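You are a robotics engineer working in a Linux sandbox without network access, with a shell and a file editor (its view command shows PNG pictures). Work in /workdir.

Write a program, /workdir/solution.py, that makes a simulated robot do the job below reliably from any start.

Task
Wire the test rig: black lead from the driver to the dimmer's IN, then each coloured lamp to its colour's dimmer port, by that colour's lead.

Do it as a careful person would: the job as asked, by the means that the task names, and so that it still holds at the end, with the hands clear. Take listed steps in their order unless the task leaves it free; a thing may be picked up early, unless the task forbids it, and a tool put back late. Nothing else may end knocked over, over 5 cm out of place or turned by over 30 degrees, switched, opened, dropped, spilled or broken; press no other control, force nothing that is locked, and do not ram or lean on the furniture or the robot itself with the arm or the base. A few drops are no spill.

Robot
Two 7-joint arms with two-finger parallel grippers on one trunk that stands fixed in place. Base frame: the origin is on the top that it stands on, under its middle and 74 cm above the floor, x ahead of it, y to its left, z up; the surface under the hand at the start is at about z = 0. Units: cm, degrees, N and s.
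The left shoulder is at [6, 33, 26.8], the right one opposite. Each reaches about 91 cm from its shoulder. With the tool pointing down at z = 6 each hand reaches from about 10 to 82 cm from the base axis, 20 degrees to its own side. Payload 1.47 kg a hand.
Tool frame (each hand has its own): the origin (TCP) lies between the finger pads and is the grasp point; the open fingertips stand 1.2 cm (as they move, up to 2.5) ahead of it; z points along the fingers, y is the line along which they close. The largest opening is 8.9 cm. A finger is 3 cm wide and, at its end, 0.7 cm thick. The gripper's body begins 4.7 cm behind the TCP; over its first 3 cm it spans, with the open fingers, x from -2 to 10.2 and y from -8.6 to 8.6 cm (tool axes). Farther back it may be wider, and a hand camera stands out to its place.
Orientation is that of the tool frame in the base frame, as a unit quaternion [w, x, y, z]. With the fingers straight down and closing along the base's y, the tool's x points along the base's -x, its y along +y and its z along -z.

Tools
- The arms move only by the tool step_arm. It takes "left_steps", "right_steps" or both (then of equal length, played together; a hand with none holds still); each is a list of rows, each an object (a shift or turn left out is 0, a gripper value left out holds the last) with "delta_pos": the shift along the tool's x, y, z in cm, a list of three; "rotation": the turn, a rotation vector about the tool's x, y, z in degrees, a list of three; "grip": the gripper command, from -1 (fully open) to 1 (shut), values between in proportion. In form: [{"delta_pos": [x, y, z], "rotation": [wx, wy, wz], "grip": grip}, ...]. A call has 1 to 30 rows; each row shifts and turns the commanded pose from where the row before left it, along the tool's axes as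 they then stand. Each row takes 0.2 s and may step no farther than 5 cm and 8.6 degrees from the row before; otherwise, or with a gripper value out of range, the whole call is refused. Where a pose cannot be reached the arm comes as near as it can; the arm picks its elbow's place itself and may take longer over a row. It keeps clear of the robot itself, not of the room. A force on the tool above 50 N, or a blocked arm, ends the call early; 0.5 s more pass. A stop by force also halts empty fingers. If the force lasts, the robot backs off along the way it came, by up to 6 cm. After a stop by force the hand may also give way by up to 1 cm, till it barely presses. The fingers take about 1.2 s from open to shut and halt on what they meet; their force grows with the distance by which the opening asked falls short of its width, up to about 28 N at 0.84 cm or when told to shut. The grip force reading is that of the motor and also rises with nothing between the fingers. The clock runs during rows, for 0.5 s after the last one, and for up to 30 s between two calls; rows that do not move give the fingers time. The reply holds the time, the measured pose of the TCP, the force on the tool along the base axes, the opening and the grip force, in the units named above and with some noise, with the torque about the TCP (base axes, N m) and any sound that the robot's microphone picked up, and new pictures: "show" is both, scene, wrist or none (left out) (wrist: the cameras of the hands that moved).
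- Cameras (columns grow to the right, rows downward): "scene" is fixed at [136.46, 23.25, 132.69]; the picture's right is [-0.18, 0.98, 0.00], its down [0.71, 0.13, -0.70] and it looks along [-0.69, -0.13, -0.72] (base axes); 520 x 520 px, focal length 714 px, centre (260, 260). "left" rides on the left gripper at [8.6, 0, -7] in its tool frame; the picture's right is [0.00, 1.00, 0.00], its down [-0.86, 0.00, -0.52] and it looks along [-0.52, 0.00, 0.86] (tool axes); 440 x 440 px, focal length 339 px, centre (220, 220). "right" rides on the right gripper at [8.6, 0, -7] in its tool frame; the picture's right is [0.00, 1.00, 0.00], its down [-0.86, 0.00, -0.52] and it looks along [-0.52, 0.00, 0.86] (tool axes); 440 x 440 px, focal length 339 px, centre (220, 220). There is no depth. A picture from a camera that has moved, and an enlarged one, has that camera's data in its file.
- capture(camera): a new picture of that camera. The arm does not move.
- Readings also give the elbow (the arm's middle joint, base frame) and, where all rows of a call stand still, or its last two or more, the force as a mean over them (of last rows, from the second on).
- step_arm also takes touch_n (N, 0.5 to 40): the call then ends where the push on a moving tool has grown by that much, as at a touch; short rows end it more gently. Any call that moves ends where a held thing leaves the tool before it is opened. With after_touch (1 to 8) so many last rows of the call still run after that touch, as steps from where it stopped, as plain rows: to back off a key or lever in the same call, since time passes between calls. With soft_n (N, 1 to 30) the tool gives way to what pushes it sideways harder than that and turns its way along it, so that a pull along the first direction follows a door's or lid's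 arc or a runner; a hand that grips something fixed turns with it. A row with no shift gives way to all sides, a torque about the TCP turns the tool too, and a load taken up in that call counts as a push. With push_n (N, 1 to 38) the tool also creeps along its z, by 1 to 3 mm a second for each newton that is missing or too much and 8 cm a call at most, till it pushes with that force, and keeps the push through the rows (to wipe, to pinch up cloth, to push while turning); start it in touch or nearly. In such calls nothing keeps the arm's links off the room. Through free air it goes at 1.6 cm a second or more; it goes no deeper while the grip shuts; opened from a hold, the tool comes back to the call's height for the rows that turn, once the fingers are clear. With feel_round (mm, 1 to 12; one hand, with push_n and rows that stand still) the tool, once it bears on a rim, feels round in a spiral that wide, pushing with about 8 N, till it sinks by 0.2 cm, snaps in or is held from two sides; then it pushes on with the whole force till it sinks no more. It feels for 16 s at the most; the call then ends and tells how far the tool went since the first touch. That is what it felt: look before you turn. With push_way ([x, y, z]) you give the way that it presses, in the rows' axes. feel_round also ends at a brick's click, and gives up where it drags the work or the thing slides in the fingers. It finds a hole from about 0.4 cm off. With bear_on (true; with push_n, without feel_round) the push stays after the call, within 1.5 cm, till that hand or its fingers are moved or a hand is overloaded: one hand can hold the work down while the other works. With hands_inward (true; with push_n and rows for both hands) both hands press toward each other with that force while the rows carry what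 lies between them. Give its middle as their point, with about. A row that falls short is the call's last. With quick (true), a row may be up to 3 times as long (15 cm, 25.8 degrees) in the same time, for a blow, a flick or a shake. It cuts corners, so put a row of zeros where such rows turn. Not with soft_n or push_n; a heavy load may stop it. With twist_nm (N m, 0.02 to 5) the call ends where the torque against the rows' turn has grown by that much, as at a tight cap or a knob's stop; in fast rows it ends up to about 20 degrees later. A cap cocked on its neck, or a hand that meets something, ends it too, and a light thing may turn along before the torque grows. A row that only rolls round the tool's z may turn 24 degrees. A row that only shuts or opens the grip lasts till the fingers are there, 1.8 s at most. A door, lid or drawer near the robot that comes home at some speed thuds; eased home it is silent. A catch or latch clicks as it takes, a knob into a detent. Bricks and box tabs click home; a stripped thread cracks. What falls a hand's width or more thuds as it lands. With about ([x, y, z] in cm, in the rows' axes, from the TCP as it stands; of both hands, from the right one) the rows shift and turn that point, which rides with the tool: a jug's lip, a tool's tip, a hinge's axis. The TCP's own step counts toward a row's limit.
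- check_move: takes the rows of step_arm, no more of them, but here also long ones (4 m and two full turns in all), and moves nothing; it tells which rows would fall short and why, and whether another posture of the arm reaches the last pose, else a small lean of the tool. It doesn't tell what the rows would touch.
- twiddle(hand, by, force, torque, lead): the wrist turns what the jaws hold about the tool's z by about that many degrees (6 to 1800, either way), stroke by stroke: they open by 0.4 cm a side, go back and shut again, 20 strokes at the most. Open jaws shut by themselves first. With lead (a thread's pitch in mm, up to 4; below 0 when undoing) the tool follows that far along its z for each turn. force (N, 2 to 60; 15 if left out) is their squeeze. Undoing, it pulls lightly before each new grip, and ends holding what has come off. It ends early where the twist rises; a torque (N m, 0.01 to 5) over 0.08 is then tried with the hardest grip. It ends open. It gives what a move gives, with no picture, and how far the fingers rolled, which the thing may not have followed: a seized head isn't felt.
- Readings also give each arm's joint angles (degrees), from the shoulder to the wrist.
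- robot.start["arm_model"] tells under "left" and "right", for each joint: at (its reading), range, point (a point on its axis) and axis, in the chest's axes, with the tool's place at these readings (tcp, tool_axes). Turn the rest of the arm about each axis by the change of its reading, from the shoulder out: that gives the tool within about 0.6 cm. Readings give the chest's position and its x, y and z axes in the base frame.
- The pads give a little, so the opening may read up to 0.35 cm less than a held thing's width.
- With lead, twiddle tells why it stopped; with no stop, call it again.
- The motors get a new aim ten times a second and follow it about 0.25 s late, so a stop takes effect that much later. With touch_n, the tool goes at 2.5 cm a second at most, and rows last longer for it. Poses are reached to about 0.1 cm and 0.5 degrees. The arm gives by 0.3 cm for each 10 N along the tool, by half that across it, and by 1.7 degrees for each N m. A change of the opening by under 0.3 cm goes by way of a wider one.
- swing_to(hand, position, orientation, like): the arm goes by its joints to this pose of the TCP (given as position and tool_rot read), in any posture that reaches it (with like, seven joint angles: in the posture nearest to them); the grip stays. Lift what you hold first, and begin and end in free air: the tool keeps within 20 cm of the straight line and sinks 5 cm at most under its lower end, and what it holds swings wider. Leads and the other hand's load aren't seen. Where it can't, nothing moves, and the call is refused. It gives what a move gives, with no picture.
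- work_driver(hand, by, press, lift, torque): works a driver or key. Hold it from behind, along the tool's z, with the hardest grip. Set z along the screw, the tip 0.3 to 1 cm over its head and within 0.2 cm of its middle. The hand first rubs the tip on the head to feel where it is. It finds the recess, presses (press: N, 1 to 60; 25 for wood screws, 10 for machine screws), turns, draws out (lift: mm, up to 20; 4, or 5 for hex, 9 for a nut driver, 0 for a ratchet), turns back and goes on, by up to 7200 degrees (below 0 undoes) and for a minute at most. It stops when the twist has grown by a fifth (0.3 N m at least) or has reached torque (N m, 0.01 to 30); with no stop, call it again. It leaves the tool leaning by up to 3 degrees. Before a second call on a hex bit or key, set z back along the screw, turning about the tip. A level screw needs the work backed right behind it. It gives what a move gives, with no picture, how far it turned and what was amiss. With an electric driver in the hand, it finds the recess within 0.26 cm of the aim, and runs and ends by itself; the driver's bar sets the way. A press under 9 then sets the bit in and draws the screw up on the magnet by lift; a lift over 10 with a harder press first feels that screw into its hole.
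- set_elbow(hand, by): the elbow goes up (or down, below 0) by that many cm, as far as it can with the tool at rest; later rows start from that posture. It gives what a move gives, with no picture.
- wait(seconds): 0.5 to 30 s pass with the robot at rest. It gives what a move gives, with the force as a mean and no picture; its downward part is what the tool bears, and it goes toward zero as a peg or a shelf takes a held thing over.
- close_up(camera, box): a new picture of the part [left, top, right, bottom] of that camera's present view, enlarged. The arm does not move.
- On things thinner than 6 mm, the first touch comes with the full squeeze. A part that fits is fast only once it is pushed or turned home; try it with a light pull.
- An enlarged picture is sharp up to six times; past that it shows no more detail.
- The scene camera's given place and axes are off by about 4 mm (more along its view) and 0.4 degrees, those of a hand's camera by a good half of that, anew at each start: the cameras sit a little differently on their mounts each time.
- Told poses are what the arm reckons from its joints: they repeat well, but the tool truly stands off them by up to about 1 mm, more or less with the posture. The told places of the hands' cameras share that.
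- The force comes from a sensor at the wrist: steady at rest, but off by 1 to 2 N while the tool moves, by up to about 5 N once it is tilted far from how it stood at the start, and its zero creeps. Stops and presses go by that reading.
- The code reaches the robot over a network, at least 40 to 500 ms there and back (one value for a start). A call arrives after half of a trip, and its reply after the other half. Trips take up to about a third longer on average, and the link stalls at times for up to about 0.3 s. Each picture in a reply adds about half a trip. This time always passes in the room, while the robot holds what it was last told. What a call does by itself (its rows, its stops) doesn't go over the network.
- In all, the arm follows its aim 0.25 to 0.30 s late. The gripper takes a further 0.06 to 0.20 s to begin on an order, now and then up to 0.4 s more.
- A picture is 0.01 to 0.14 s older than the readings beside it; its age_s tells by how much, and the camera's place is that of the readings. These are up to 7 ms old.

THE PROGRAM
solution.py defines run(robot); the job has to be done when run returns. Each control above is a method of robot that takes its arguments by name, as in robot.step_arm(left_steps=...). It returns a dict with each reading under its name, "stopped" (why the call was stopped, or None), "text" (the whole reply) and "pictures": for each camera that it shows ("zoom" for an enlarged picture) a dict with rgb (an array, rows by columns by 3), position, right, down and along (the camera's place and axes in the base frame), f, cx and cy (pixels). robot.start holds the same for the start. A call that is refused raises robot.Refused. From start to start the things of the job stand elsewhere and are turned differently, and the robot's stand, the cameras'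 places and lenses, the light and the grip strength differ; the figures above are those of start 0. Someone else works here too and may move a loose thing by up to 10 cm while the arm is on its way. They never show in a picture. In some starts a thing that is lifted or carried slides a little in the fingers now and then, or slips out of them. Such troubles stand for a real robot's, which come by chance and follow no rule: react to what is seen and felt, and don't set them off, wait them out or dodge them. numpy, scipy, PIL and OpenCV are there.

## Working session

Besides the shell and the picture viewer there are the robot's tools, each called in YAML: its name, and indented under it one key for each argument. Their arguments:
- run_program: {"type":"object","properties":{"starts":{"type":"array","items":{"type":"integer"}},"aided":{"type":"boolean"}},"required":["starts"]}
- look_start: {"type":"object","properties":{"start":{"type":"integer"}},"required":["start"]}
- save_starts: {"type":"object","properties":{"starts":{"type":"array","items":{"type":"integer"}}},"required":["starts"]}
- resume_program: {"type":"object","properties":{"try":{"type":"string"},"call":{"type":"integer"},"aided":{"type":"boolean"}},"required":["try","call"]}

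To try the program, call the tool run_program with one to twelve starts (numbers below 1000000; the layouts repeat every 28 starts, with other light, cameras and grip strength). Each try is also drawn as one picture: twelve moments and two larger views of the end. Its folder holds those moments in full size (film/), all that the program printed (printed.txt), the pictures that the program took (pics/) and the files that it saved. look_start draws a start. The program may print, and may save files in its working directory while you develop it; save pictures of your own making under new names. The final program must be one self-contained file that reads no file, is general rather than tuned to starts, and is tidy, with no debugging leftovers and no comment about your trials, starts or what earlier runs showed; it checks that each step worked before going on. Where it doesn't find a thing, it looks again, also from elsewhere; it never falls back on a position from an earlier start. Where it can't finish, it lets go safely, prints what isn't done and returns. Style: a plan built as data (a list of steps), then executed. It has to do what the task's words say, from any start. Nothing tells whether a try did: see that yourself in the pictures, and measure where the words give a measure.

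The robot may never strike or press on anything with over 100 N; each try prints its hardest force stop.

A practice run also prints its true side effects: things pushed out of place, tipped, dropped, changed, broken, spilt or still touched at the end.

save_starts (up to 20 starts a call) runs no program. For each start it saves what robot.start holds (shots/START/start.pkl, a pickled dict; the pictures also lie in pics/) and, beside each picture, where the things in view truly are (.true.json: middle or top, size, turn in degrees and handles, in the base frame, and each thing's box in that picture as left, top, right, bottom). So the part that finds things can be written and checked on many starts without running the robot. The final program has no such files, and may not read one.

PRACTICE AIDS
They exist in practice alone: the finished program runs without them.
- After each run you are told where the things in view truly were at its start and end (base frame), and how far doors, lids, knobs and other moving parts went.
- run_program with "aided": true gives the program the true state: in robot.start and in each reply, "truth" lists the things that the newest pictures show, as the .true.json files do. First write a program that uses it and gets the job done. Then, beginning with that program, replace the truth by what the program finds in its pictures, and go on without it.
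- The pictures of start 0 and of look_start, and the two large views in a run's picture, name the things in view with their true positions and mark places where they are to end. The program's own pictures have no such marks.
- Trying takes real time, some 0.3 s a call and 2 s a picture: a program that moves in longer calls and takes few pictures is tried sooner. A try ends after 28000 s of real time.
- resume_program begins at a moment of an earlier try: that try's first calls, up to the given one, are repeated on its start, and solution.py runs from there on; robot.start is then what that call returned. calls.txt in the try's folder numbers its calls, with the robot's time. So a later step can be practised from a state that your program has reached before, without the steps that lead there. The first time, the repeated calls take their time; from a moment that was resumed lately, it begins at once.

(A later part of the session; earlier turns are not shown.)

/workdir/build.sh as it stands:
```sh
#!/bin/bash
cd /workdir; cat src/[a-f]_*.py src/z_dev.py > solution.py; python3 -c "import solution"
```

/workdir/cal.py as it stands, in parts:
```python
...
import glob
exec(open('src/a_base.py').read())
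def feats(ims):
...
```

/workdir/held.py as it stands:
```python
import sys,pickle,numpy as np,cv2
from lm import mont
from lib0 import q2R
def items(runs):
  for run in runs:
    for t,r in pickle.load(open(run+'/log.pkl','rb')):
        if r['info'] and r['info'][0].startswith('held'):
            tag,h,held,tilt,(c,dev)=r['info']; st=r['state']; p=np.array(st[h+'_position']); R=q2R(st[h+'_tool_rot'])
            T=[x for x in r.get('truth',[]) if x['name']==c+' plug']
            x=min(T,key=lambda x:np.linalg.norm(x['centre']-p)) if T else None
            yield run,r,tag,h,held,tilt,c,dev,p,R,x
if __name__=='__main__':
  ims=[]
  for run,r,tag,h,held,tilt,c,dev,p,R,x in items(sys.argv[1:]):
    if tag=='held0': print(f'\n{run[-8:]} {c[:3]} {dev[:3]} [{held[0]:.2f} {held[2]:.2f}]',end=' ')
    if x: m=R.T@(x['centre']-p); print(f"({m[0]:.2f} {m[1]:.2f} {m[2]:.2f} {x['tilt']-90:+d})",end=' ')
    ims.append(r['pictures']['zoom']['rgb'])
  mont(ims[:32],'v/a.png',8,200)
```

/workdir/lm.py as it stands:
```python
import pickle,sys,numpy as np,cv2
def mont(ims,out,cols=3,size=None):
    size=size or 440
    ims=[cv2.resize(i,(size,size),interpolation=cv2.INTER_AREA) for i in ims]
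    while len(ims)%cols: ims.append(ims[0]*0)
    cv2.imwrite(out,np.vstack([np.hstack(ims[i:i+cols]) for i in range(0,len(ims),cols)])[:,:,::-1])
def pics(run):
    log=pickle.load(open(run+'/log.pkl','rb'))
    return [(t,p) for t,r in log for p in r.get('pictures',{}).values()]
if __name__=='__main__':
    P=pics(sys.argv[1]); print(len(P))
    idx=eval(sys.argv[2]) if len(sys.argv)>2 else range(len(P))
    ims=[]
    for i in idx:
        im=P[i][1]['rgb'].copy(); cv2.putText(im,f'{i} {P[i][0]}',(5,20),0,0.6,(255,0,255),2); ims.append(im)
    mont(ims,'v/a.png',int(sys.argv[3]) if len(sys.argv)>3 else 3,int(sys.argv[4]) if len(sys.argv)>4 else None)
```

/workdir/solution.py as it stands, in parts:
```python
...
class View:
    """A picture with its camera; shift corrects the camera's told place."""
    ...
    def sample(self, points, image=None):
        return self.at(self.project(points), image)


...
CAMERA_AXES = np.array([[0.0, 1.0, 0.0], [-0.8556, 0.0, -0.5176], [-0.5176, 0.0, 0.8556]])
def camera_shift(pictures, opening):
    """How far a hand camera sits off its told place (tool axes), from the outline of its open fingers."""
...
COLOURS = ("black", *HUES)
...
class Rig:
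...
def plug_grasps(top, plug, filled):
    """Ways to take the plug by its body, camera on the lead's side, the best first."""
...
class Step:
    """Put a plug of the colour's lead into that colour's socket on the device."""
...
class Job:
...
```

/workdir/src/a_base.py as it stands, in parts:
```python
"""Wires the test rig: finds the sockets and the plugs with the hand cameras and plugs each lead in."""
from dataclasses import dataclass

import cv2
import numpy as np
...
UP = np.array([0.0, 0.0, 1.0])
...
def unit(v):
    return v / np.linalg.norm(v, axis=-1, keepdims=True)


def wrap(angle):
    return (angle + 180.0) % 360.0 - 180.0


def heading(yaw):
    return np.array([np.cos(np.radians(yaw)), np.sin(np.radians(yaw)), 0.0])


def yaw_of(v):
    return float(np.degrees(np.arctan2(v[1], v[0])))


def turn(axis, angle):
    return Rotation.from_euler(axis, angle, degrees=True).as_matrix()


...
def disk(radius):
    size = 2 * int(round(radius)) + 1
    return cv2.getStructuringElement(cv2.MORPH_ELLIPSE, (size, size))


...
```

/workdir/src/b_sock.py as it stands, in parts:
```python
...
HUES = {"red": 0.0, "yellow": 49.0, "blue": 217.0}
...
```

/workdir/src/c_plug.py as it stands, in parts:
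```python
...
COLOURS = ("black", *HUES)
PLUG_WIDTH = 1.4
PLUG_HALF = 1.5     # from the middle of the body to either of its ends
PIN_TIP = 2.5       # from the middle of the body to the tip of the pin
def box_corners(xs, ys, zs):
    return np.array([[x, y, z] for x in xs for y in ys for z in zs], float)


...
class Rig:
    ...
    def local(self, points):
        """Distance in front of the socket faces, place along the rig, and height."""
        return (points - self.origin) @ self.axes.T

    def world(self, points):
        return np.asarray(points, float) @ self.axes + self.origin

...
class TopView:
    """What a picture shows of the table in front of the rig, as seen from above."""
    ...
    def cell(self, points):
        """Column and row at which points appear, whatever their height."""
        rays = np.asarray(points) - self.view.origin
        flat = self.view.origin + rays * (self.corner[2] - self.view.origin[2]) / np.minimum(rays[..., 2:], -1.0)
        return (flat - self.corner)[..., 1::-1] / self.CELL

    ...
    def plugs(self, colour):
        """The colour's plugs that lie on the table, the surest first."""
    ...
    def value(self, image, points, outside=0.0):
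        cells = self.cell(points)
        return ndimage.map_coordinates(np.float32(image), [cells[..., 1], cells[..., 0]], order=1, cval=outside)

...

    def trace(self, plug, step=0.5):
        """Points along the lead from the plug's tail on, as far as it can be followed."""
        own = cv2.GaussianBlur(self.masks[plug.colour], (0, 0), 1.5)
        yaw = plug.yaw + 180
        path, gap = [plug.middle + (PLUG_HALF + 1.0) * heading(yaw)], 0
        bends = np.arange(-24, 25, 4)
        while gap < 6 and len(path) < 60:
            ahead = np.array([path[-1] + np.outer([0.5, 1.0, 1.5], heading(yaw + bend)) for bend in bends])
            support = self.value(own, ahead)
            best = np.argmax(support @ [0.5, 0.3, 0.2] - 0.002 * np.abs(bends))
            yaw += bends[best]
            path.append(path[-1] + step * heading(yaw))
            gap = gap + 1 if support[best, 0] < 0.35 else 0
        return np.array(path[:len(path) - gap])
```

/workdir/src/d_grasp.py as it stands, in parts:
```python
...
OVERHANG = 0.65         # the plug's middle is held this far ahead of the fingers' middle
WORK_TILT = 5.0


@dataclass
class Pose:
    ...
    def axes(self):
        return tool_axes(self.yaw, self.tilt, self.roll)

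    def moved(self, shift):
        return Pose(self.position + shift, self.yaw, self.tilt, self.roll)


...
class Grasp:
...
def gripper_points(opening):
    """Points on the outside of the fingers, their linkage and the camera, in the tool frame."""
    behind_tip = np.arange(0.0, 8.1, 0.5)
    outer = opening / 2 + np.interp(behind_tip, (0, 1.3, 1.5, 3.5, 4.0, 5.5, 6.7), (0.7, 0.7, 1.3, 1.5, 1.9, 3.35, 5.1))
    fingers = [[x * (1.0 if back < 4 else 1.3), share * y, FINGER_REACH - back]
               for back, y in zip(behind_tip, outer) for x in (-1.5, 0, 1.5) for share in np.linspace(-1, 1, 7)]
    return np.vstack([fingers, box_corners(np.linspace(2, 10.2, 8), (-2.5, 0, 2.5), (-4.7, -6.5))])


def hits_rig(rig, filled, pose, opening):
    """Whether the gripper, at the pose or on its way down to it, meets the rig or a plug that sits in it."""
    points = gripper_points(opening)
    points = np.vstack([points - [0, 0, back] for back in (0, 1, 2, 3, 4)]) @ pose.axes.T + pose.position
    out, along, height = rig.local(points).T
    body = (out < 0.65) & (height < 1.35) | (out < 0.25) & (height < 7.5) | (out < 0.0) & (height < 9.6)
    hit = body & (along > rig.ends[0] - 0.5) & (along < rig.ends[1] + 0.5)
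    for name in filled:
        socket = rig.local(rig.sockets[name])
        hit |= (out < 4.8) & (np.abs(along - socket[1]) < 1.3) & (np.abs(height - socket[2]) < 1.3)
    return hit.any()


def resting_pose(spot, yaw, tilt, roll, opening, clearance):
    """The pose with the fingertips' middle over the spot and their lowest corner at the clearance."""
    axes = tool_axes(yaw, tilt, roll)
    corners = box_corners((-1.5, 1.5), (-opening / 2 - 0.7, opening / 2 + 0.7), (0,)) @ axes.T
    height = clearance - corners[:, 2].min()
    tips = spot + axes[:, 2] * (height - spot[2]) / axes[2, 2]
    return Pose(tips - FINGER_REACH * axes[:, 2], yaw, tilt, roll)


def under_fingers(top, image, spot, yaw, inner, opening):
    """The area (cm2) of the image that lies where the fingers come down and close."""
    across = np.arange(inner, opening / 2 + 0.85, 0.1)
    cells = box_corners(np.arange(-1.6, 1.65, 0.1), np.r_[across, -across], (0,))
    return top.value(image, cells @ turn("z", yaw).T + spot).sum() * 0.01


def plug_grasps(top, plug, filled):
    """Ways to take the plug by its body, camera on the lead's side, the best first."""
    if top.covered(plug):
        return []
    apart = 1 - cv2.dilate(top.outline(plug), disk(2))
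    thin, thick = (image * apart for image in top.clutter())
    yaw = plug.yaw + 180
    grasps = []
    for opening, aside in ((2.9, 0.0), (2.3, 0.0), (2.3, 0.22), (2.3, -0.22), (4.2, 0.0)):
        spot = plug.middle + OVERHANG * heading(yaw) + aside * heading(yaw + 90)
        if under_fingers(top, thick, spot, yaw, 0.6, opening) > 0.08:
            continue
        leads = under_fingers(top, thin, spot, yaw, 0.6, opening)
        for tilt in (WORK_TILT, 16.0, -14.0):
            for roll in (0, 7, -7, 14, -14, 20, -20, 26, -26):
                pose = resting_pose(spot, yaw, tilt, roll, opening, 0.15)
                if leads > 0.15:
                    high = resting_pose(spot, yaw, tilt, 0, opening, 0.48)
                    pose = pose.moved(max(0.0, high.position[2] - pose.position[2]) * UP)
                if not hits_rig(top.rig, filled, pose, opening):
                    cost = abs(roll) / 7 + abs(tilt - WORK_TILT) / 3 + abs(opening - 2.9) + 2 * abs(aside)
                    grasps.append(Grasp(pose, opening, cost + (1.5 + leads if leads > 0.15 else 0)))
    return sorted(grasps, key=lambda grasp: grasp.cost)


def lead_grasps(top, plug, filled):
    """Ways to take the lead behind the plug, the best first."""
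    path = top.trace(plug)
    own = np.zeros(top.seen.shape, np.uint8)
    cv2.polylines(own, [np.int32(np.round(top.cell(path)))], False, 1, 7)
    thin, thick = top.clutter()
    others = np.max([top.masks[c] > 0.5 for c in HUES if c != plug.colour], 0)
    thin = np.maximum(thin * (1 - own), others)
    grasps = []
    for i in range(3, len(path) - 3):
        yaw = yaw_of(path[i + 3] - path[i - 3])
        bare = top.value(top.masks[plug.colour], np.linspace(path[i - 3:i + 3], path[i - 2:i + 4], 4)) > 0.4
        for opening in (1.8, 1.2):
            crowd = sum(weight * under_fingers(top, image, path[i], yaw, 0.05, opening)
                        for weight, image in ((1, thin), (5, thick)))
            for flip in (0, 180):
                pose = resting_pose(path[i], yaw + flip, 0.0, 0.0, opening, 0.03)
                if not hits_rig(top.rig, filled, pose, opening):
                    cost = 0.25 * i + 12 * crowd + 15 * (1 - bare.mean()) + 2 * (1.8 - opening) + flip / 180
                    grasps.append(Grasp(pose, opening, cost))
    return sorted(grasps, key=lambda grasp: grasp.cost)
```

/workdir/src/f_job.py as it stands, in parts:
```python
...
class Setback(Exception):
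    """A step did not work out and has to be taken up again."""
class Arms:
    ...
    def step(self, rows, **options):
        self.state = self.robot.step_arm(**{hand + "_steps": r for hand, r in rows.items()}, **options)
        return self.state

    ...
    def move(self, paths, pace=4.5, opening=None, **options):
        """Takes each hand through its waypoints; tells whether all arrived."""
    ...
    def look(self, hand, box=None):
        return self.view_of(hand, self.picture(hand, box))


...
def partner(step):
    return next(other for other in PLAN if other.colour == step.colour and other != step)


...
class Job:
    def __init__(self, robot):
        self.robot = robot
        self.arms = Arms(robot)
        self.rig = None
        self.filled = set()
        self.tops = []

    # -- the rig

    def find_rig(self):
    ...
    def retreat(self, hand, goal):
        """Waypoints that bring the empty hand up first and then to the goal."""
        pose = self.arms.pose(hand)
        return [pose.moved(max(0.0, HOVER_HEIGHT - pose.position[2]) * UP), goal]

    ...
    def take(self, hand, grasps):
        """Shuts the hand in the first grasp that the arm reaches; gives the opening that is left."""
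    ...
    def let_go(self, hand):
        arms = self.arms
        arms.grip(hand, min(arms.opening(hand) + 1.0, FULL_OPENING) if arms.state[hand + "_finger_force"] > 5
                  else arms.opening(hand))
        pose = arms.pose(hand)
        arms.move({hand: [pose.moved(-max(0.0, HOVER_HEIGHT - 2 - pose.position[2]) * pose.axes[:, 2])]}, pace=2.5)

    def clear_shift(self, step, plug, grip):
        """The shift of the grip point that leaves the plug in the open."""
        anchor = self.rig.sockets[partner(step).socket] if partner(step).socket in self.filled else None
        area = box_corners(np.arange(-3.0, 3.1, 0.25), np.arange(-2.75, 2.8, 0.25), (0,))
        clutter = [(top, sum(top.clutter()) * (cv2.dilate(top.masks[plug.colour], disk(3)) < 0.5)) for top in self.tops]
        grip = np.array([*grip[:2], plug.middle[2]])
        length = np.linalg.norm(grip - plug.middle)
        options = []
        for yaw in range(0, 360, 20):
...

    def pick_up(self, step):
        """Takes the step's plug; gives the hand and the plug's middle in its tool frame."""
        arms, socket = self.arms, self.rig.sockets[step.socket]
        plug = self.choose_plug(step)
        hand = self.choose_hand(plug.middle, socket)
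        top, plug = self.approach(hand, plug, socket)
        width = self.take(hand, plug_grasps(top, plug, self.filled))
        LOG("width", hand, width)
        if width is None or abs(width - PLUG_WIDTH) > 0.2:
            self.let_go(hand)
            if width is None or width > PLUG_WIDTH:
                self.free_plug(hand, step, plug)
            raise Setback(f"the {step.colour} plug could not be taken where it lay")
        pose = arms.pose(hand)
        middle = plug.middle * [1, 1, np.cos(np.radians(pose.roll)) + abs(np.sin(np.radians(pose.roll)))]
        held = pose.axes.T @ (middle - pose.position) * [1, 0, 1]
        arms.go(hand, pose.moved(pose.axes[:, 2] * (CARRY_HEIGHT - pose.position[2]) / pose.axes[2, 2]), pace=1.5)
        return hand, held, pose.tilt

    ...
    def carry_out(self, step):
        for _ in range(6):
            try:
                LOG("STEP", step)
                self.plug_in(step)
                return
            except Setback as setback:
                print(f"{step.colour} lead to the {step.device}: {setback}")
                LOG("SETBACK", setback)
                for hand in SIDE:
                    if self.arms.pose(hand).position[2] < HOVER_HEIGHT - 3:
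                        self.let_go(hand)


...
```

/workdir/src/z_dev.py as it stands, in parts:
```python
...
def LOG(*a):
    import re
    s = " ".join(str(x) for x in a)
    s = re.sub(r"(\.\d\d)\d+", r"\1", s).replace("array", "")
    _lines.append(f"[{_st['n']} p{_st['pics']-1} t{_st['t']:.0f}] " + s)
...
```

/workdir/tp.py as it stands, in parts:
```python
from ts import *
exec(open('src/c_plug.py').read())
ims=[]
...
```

View /workdir/v/a.png

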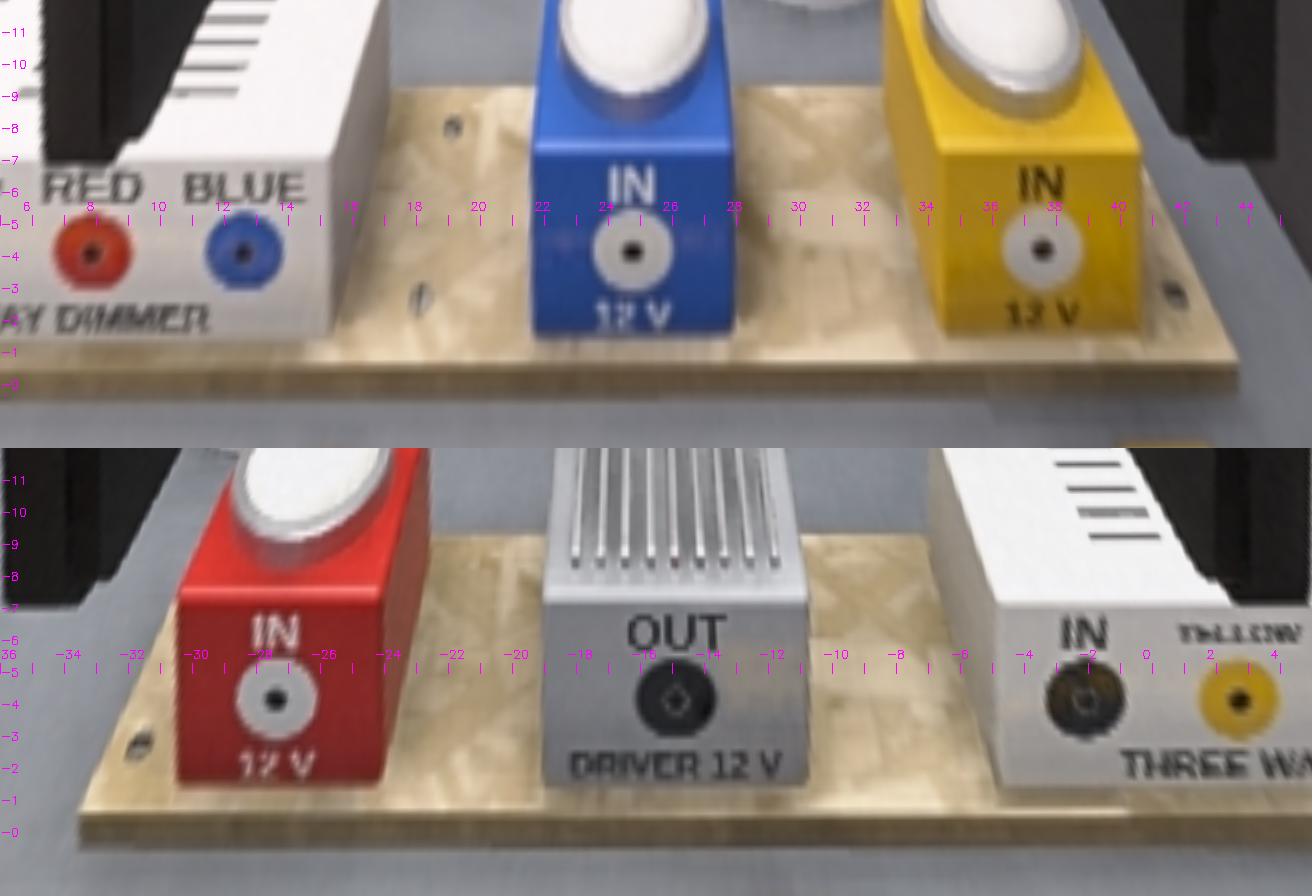

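```bash
cd /workdir && cat > held2.py <<'E'
import sys,numpy as np,cv2
from held import items
from lm import mont
I=list(items(sys.argv[2:]))
mont([I[i][1]['pictures']['zoom']['rgb'] for i in eval(sys.argv[1])],'v/a.png',4,340)
print(I[0][1]['pictures']['zoom']['rgb'].shape)
E
python3 held2.py "[0,1,2,5,6,7,8,14,15,17,21,23]" runs/008_start4
```

```text
(440, 440, 3)
```

View /workdir/v/a.png

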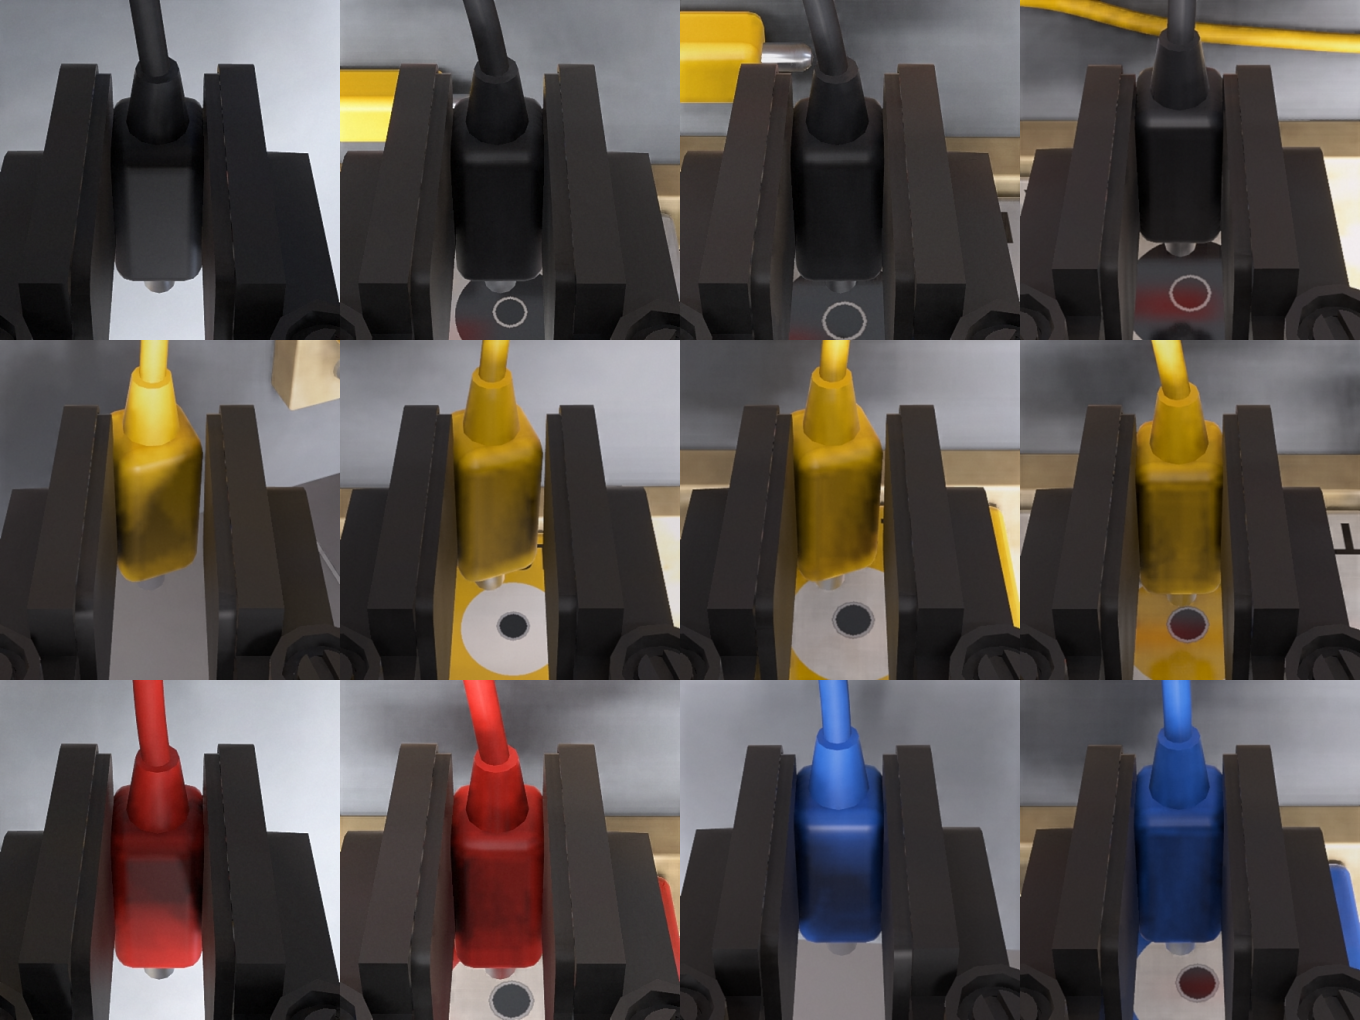

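```bash
cd /workdir && python3 - <<'E'
import re
def sub(f,a,b):
    s=open(f).read(); assert s.count(a)==1,(f,a,s.count(a)); open(f,'w').write(s.replace(a,b))
def between(f,a,b,new):
    s=open(f).read(); i=s.index(a); j=s.index(b,i) if b else len(s); open(f,'w').write(s[:i]+new+s[j:])
open('ed.py','w').write('''def sub(f,a,b):
    f='src/'+f; s=open(f).read(); assert s.count(a)==1,(f,a,s.count(a)); open(f,'w').write(s.replace(a,b))
def between(f,a,b,new):
    f='src/'+f; s=open(f).read(); i=s.index(a); j=s.index(b,i) if b else len(s); open(f,'w').write(s[:i]+new+s[j:])
''')
between('src/c_plug.py','    def trace(self',None,'''    def trace(self, plug):
        """Points every half cm along the lead from the plug's tail on, as far as it can be followed."""
        own = cv2.GaussianBlur(self.masks[plug.colour], (0, 0), 1.5)
        veiled = cv2.dilate(np.uint8((np.max(list(self.masks.values()), 0) > 0.6) | ~self.seen), disk(2))
        yaw = plug.yaw + 180
        path, sure, doubt = [plug.middle + (PLUG_HALF + 1.0) * heading(yaw)], 1, 0.0
        bends = np.arange(-18, 19, 3)
        while doubt < 6 and len(path) < 64:
            height = max(path[-1][2] - 0.07, LEAD_WIDTH / 2)
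            start = np.array([*path[-1][:2], height])
            support = self.value(own, np.array([start + np.outer([0.5, 1.0, 1.5, 2.5], heading(yaw + b)) for b in bends]))
            best = np.argmax(support @ [0.4, 0.3, 0.2, 0.1] - 0.002 * np.abs(bends))
            yaw += bends[best]
            path.append(start + 0.5 * heading(yaw))
            if support[best, 0] > 0.35:
                sure, doubt = len(path), 0.0
            else:
                doubt += 1 - 0.6 * self.value(veiled, path[-1:])[0]
        return np.array(path[:sure])
''')
sub('src/c_plug.py','PLUG_WIDTH = 1.4\n','LEAD_WIDTH = 0.4\nPLUG_WIDTH = 1.4\n')
between('src/d_grasp.py','def hits_rig','def resting_pose','''def hits_rig(rig, filled, pose, opening):
    """Whether the gripper, at the pose or on its way down to it, meets the rig or a plug that sits in it."""
    points = gripper_points(opening)
    points = np.vstack([points - [0, 0, back] for back in (0, 1, 2, 3, 4)]) @ pose.axes.T + pose.position
    out, along, height = rig.local(points).T
    hit = (out < 0.65) & (height < 1.35) & (along > rig.ends[0] - 0.5) & (along < rig.ends[1] + 0.5)
    for name, socket in rig.sockets.items():
        aside = np.abs(along - rig.local(socket)[1])
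        half_width, top = DEVICE_SIZES[name[1]]
        hit |= (out < 0.25) & (aside < half_width + 0.4) & (height < 7.6)
        hit |= (out < 0.0) & (aside < half_width - 0.3) & (height < top + 0.3)
        if name in filled:
            hit |= (out < 4.8) & (aside < 1.3) & (np.abs(height - socket[2]) < 1.3)
    return hit.any()


''')
sub('src/d_grasp.py','WORK_TILT = 5.0\n','WORK_TILT = 5.0\nDEVICE_SIZES = {"lamp": (3.15, 9.3), "driver": (4.1, 8.0), "dimmer": (2.7, 7.3)}     # reach beside a socket, height\n')
sub('src/d_grasp.py','(0, 7, -7, 14, -14, 20, -20, 26, -26)','(0, 6, -6, 12, -12)')
between('src/d_grasp.py','def lead_grasps',None,'''def lead_grasps(top, plug, path, filled):
    """Ways to take the lead somewhere on its path behind the plug, the best first."""
    own = np.zeros(top.seen.shape, np.uint8)
    cv2.polylines(own, [np.int32(np.round(top.cell(path)))], False, 1, 7)
    thin, thick = top.clutter()
    others = np.max([top.masks[c] > 0.5 for c in HUES if c != plug.colour], 0)
    thin = np.maximum(thin * (1 - own), others)
    grasps = []
    for i in range(3, len(path) - 3):
        spot = path[i - 2:i + 3].mean(0)
        bare = top.value(top.masks[plug.colour], np.linspace(path[i - 3:i + 3], path[i - 2:i + 4], 4)) > 0.4
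        for opening, skew in ((1.9, 0), (1.3, 0), (2.2, 12), (2.2, -12)):
            yaw = yaw_of(path[i + 3] - path[i - 3]) + skew
            crowd = sum(weight * under_fingers(top, image, spot, yaw, 0.05, opening)
                        for weight, image in ((1, thin), (5, thick)))
            for flip in (0, 180):
                pose = resting_pose(spot, yaw + flip, 0.0, 0.0, opening, 0.03)
                if not hits_rig(top.rig, filled, pose, opening):
                    cost = 0.25 * i + 6 * crowd + 10 * (1 - bare.mean()) + 3 * abs(opening - 1.9) + flip / 180
                    grasps.append(Grasp(pose, opening, cost))
    return sorted(grasps, key=lambda grasp: grasp.cost)


def towed(plug, path, shift):
    """Where the plug comes to lie when the far end of the path is drawn by the shift: (middle, yaw)."""
    if len(path) < 8:
        return plug.middle + shift, plug.yaw
    joints = np.vstack([path[:6:-14], plug.middle]) * [1, 1, 0]
    links = np.linalg.norm(np.diff(joints, axis=0), axis=1)
    for _ in range(12):
        joints[0] += shift / 12
        for i, link in enumerate(links):
            joints[i + 1] = joints[i] + link * unit(joints[i + 1] - joints[i])
    return joints[-1] + plug.middle[2] * UP, yaw_of(joints[-1] - joints[-2])
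''')
between('src/f_job.py','    def clear_shift','    def pick_up','''    def clear_shift(self, step, plug, path):
        """The shift of the path's far end that leaves the plug in the open."""
        anchor = self.rig.sockets[partner(step).socket] if partner(step).socket in self.filled else None
        area = box_corners(np.arange(-3.0, 3.1, 0.25), np.arange(-2.75, 2.8, 0.25), (0,))
        clutter = [(top, sum(top.clutter()) * (cv2.dilate(top.masks[plug.colour], disk(3)) < 0.5)) for top in self.tops]
        grip, onward = path[-1], unit(path[-1] - path[-3])
        options = []
        for yaw in range(0, 360, 15):
            for distance in (4, 6, 8, 11, 14, 18):
                shift = distance * heading(yaw)
                if shift @ onward < (-0.3 if len(path) < 8 else 0.0) * distance:
                    continue
                middle, way = towed(plug, path, shift)
                points = area @ turn("z", way).T + middle
                cost = 0.1 * distance + 50 * np.max([top.value(image, points) for top, image in clutter], 0).mean()
                cost += 0.3 * max(0.0, 4 + (middle - plug.middle) @ heading(plug.yaw))
                for out, along, _ in self.rig.local(np.array([middle, grip + shift])):
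                    cost += 1.5 * max(0.0, 8.5 - out) + 3 * max(0.0, out - 22)
                    cost += 3 * max(0.0, self.rig.ends[0] + 2 - along, along - self.rig.ends[1] + 2)
                if anchor is not None:
                    slack = max(np.linalg.norm(grip - anchor), 25 - len(path) / 2)
                    cost += 2 * max(0.0, np.linalg.norm(grip + shift - anchor) - slack)
                options.append((cost, shift))
        return min(options, key=lambda option: option[0])[1]

    def free_plug(self, hand, step, plug):
        """Draws a plug that the fingers cannot get at into the open, by its lead."""
        arms = self.arms
        out, along, _ = self.rig.local(plug.middle - 10 * heading(plug.yaw))
        arms.move({hand: self.retreat(hand, Pose(self.rig.world([max(out + 3, 9), along, 27]), yaw_of(self.rig.normal)))})
        top = TopView(arms.look(hand), self.rig, self.filled)
        plug = min(top.plugs(plug.colour) + [plug], key=lambda p: np.linalg.norm(p.middle - plug.middle) or 3)
        path = top.trace(plug)
        width = self.take(hand, lead_grasps(top, plug, path, self.filled))
        LOG("lead", width, len(path))
        if width is None or not 0.05 < width < 1.0:
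            raise Setback(f"the {plug.colour} lead could not be taken")
        pose = arms.pose(hand)
        held = np.argmin(np.linalg.norm(path - pose.position, axis=1))
        shift = self.clear_shift(step, plug, path[:max(held, 2) + 1])
        LOG("shift", shift, towed(plug, path[:max(held, 2) + 1], shift))
        arms.move({hand: [pose.moved(1.7 * UP), pose.moved(shift + 1.7 * UP), pose.moved(shift + 0.6 * UP)]}, pace=1.2)
        self.let_go(hand)

''')
E
cat tp.py | head -30
```

```text
from ts import *
exec(open('src/c_plug.py').read())
ims=[]
for run in sorted(glob.glob('runs/007_*')):
    log=pickle.load(open(run+'/log.pkl','rb')); P=pics(run)
    T=[t for tag,r in log if tag.startswith('survey') for t in r['truth']]
    sh={h:camera_shift([p for t,p in P if t.endswith(h)],8.88) for h in ('left','right')}
    V=[(t,View(p,toolR(p)@sh[t.split('_')[1]])) for t,p in P]
    dy={'0':5,'13':-5}.get(run.split('start')[1],0)
    rig=Rig({1:np.array([24,-27.5+dy,4.2]),2:np.array([24,37.5+dy,4.2])},N)
    t0=time.time();good=[];bad=[]
    for t,v in V[:2]:
        tv=TopView(v,rig,[])
        for c in COLOURS:
            for p in tv.plugs(c):
                e=min([np.linalg.norm(p.middle[:2]-t['centre'][:2]) for t in T if t['name']==c+' plug'])
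                (good if e<1 else bad).append(f'{c[:3]}{p.score:.2f}/'+(f'{e:.1f}' if e<1 else f'({p.middle[0]:.0f},{p.middle[1]:.0f})')+('!' if e<1 and p.yaw*(p.middle[1]-3)<0 else ''))
        if run[-2:] in('19','15'):
            m=tv.masks; im=np.dstack([m['red']+m['yellow']+m['black'],m['yellow']+m['black'],m['blue']+m['black']]).clip(0,1)*255; im[~tv.seen]=(0,70,0);im[~tv.table&tv.seen]+=(40,0,40)
            ims.append(cv2.resize(np.hstack([tv.rgb,im]).clip(0,255).astype(np.uint8),(1200,280)))
    print(run[-2:],round(time.time()-t0,1),*good,'|',*bad)
cv2.imwrite('v/a.png',np.vstack(ims)[:,:,::-1])
```

```bash
cd /workdir && ./build.sh && cat > tl.py <<'E'
import pickle,sys,glob,time,numpy as np,cv2
from solution import *
from lm import pics
ims=[]
Y={('red','lamp'):-27.5,('black','driver'):-15,('black','dimmer'):-2.2,('yellow','dimmer'):2.6,('red','dimmer'):7.4,('blue','dimmer'):12.2,('blue','lamp'):24.5,('yellow','lamp'):37.5}
for s in sys.argv[1:]:
    run=f'runs/007_start{s}'; P=pics(run)
    sh={h:camera_shift([p for t,p in P if t.endswith(h)],8.88) for h in ('left','right')}
    V=[View(p,np.array([p['right'],p['down'],p['along']]).T@CAMERA_AXES@sh[t.split('_')[1]]) for t,p in P[:2]]
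    dy={'0':5,'13':-5}.get(s,0)
    rig=Rig({k:np.array([24.1,y+dy,4.3]) for k,y in Y.items()},heading(0))
    j=Job.__new__(Job); j.rig=rig; j.filled=set(); j.tops=[TopView(v,rig,[]) for v in V]
    X,Yg=np.meshgrid(np.arange(20,52,0.125),np.arange(-42,50,0.125),indexing='ij'); G=np.stack([X,Yg,0*X+0.3],-1)
    a,b=sorted(V,key=lambda v:v.origin[1]); im=np.uint8(np.where((Yg<4)[...,None],a.sample(G),b.sample(G))).copy()
    px=lambda p:(int((p[1]+42)*8),int((p[0]-20)*8))
    t0=time.time()
    for top in j.tops:
        for c in COLOURS:
            for p in top.plugs(c):
                if p.score<0.6: continue
                g=plug_grasps(top,p,[])
                if g: cv2.putText(im,f'{g[0].cost:.1f} r{g[0].pose.roll}',px(p.middle+[3,-2,0]),0,0.4,(255,255,255),1); continue
                path=top.trace(p)
                for q in path[::2]: cv2.circle(im,px(q),1,(0,255,0),-1)
                g=lead_grasps(top,p,path,[])
                if not g: cv2.putText(im,'NONE',px(p.middle),0,0.5,(255,0,255),2); continue
                g=g[0]; k=np.argmin(np.linalg.norm(path-g.pose.position,axis=1))
                for sgn in(-1,1):
                    q=box_corners((-1.5,1.5),(sgn*g.opening/2,sgn*(g.opening/2+0.7)),(0,))[[0,1,3,2]]@g.pose.axes.T+g.pose.position
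                    cv2.polylines(im,[np.int32([px(x) for x in q])],True,(255,0,255),1)
                shf=j.clear_shift(Step(c,'dimmer'),p,path[:k+1]); m,w=towed(p,path[:k+1],shf)
                cv2.arrowedLine(im,px(path[k]),px(path[k]+shf),(0,255,255),1); cv2.line(im,px(m-1.5*heading(w)),px(m+1.5*heading(w)),(0,255,255),4)
                cv2.putText(im,f'{g.cost:.1f}',px(path[k]+[-2,0,0]),0,0.4,(255,0,255),1)
    print(s,round(time.time()-t0,1)); cv2.putText(im,s,(5,240),0,0.8,(255,0,255),2); ims.append(im)
if len(ims)%2: ims.append(ims[0]*0)
cv2.imwrite('v/a.png',np.vstack([np.hstack(ims[i:i+2]) for i in range(0,len(ims),2)])[:,:,::-1])
E
python3 tl.py 2 4 6 15 19 20 22 5
```

```text
2 1.9
4 2.4
6 2.2
15 1.9
19 2.0
20 3.0
22 2.8
5 1.1
```

View /workdir/v/a.png

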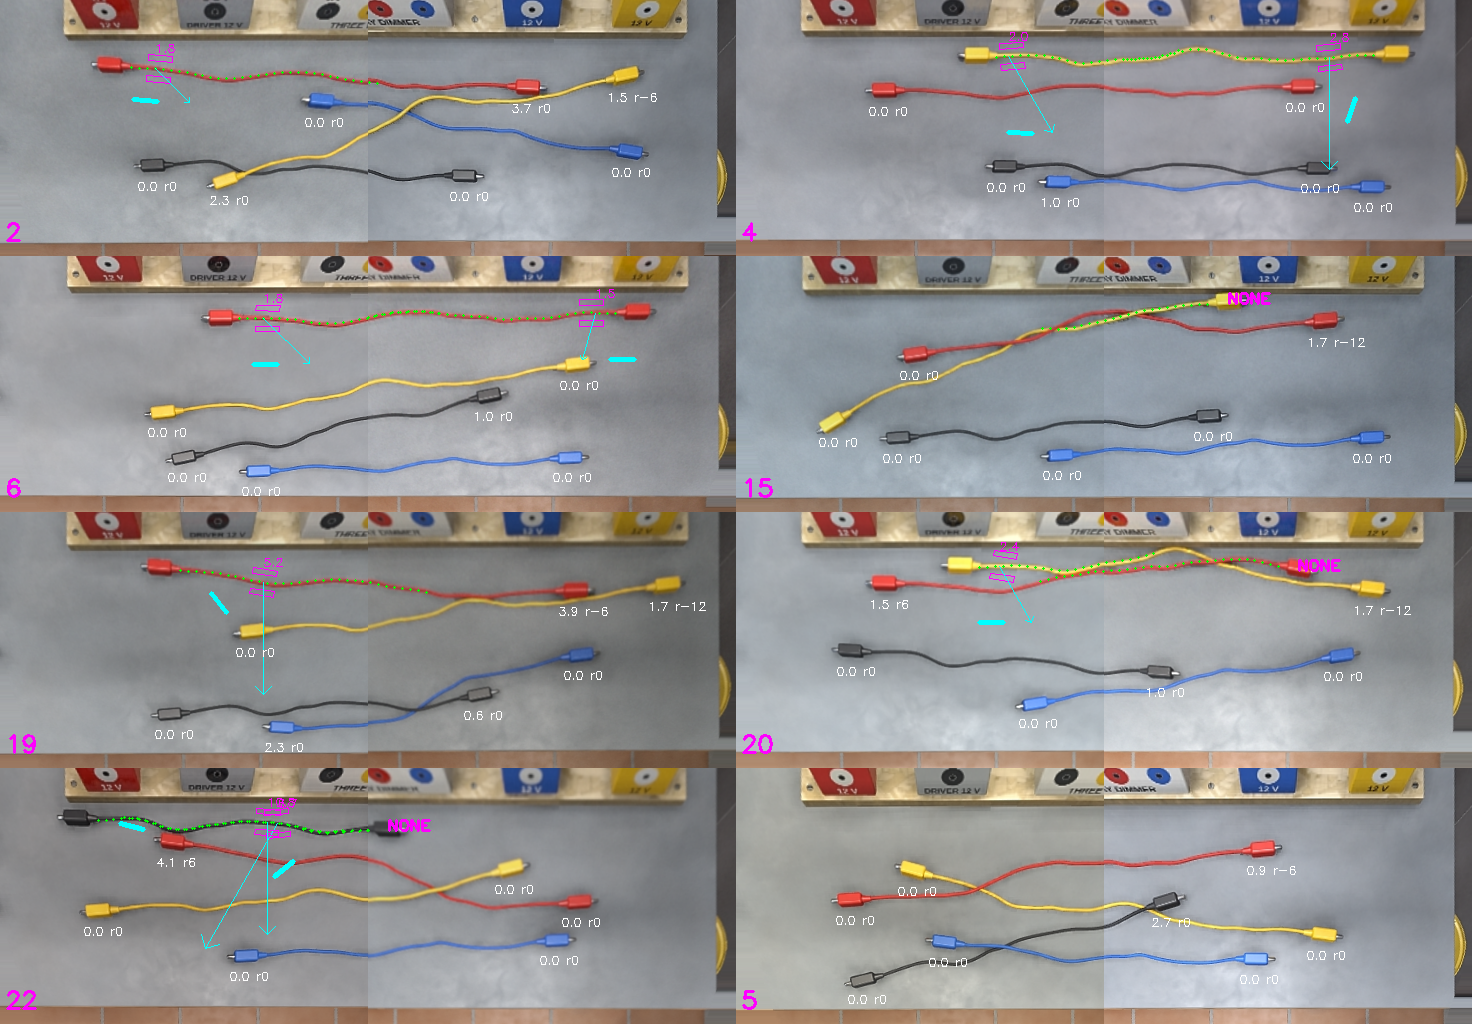

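```bash
cd /workdir && python3 - <<'E'
from ed import *
between('d_grasp.py','    for i in range(3, len(path) - 3):','def towed','''    for i in range(3, len(path) - 3):
        bare = top.value(top.masks[plug.colour], np.linspace(path[i - 3:i + 3], path[i - 2:i + 4], 4)) > 0.4
        for (opening, outward), skew in product(((1.9, 0.0), (1.3, 0.0), (1.3, 0.25)), (0, 7, -7, 14, -14)):
            spot = path[i - 2:i + 3].mean(0) + outward * top.rig.normal
            yaw = yaw_of(path[i + 3] - path[i - 3]) + skew
            cost = 0.25 * i + 10 * (1 - bare.mean()) + 3 * (1.9 - opening + outward) + 0.1 * abs(skew)
            opening += 0.03 * abs(skew)
            cost += sum(weight * under_fingers(top, image, spot, yaw, 0.05, opening) for weight, image in ((5, thin), (25, thick)))
            pose = resting_pose(spot, yaw, 0.0, 0.0, opening, 0.03)
            if not hits_rig(top.rig, filled, pose, opening):
                grasps.append(Grasp(pose, opening, cost))
    return sorted(grasps, key=lambda grasp: grasp.cost)


''')
sub('a_base.py','from dataclasses import dataclass\n','from dataclasses import dataclass\nfrom itertools import product\n')
sub('d_grasp.py','(-2.5, 0, 2.5), (-4.7, -6.5)','(-2.1, 0, 2.1), (-4.7, -6.5)')
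sub('d_grasp.py','half_width + 0.4','half_width + 0.35')
between('f_job.py','        width = self.take(hand, plug_grasps','        pose = arms.pose(hand)\n        middle = plug.middle *','''        missed = any(np.linalg.norm(plug.middle - place) < 1.5 for place in self.misses)
        width = self.take(hand, [] if missed else plug_grasps(top, plug, self.filled))
        LOG("width", hand, width)
        if width is None:
            self.misses.clear()
            self.let_go(hand)
            self.free_plug(hand, step, plug)
            raise Setback(f"the {step.colour} plug had to be drawn into the open")
        if abs(width - PLUG_WIDTH) > 0.08:
            self.misses.append(plug.middle)
            raise Setback(f"the {step.colour} plug was not gripped squarely")
''')
sub('f_job.py','        self.tops = []\n\n    # -- the rig','        self.tops = []\n        self.misses = []\n\n    # -- the rig')
sub('f_job.py','''                print(f"{step.colour} lead to the {step.device}: {setback}")\n''','')
sub('f_job.py','for _ in range(6):','for _ in range(7):')
E
./build.sh; python3 tl.py 15 20 22 19
```

```text
15 2.5
20 4.4
22 5.0
19 2.7
```

View /workdir/v/a.png

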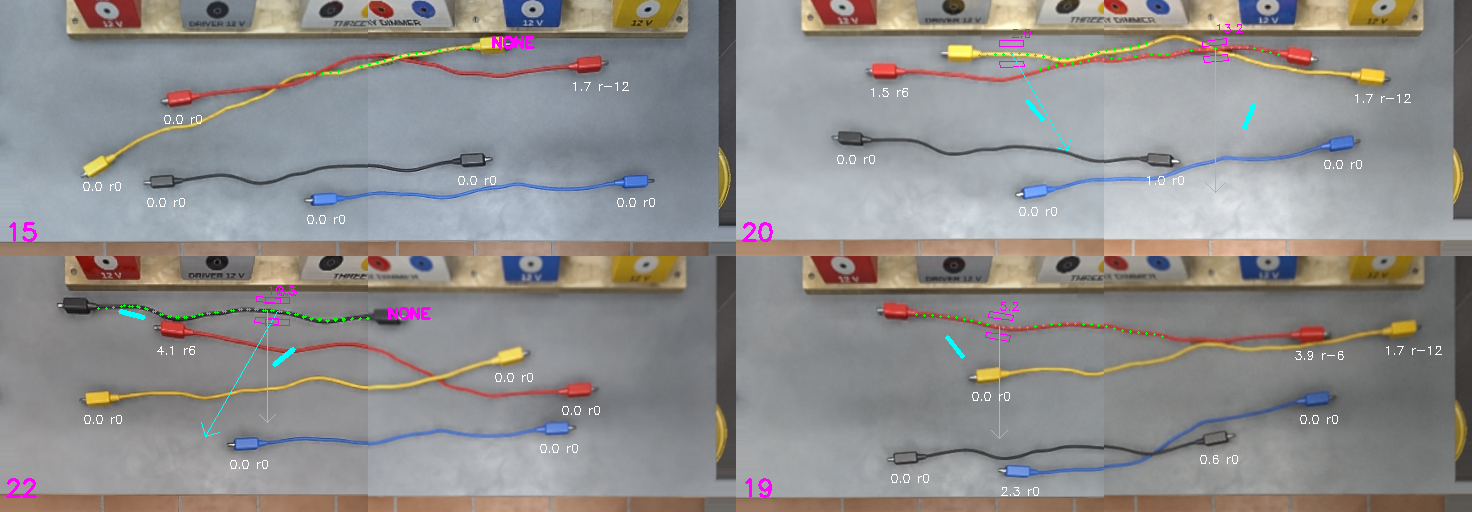

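```bash
cd /workdir && python3 - <<'E'
from ed import *
sub('d_grasp.py','''        for (opening, outward), skew in product(((1.9, 0.0), (1.3, 0.0), (1.3, 0.25)), (0, 7, -7, 14, -14)):
            spot = path[i - 2:i + 3].mean(0) + outward * top.rig.normal
            yaw = yaw_of(path[i + 3] - path[i - 3]) + skew
''','''        course = yaw_of(path[i + 3] - path[i - 3])
        to_rig = np.clip(wrap(2 * (yaw_of(top.rig.axes[1]) - course)) / 2, -20, 20)
        for (opening, outward), skew in product(((1.9, 0.0), (1.3, 0.0), (1.3, 0.25)), (0, to_rig / 2, to_rig)):
            spot, yaw = path[i - 2:i + 3].mean(0) + outward * top.rig.normal, course + skew
''')
E
./build.sh; python3 tl.py 15 20 22 19
```

```text
15 1.9
20 3.1
22 3.2
19 2.0
```

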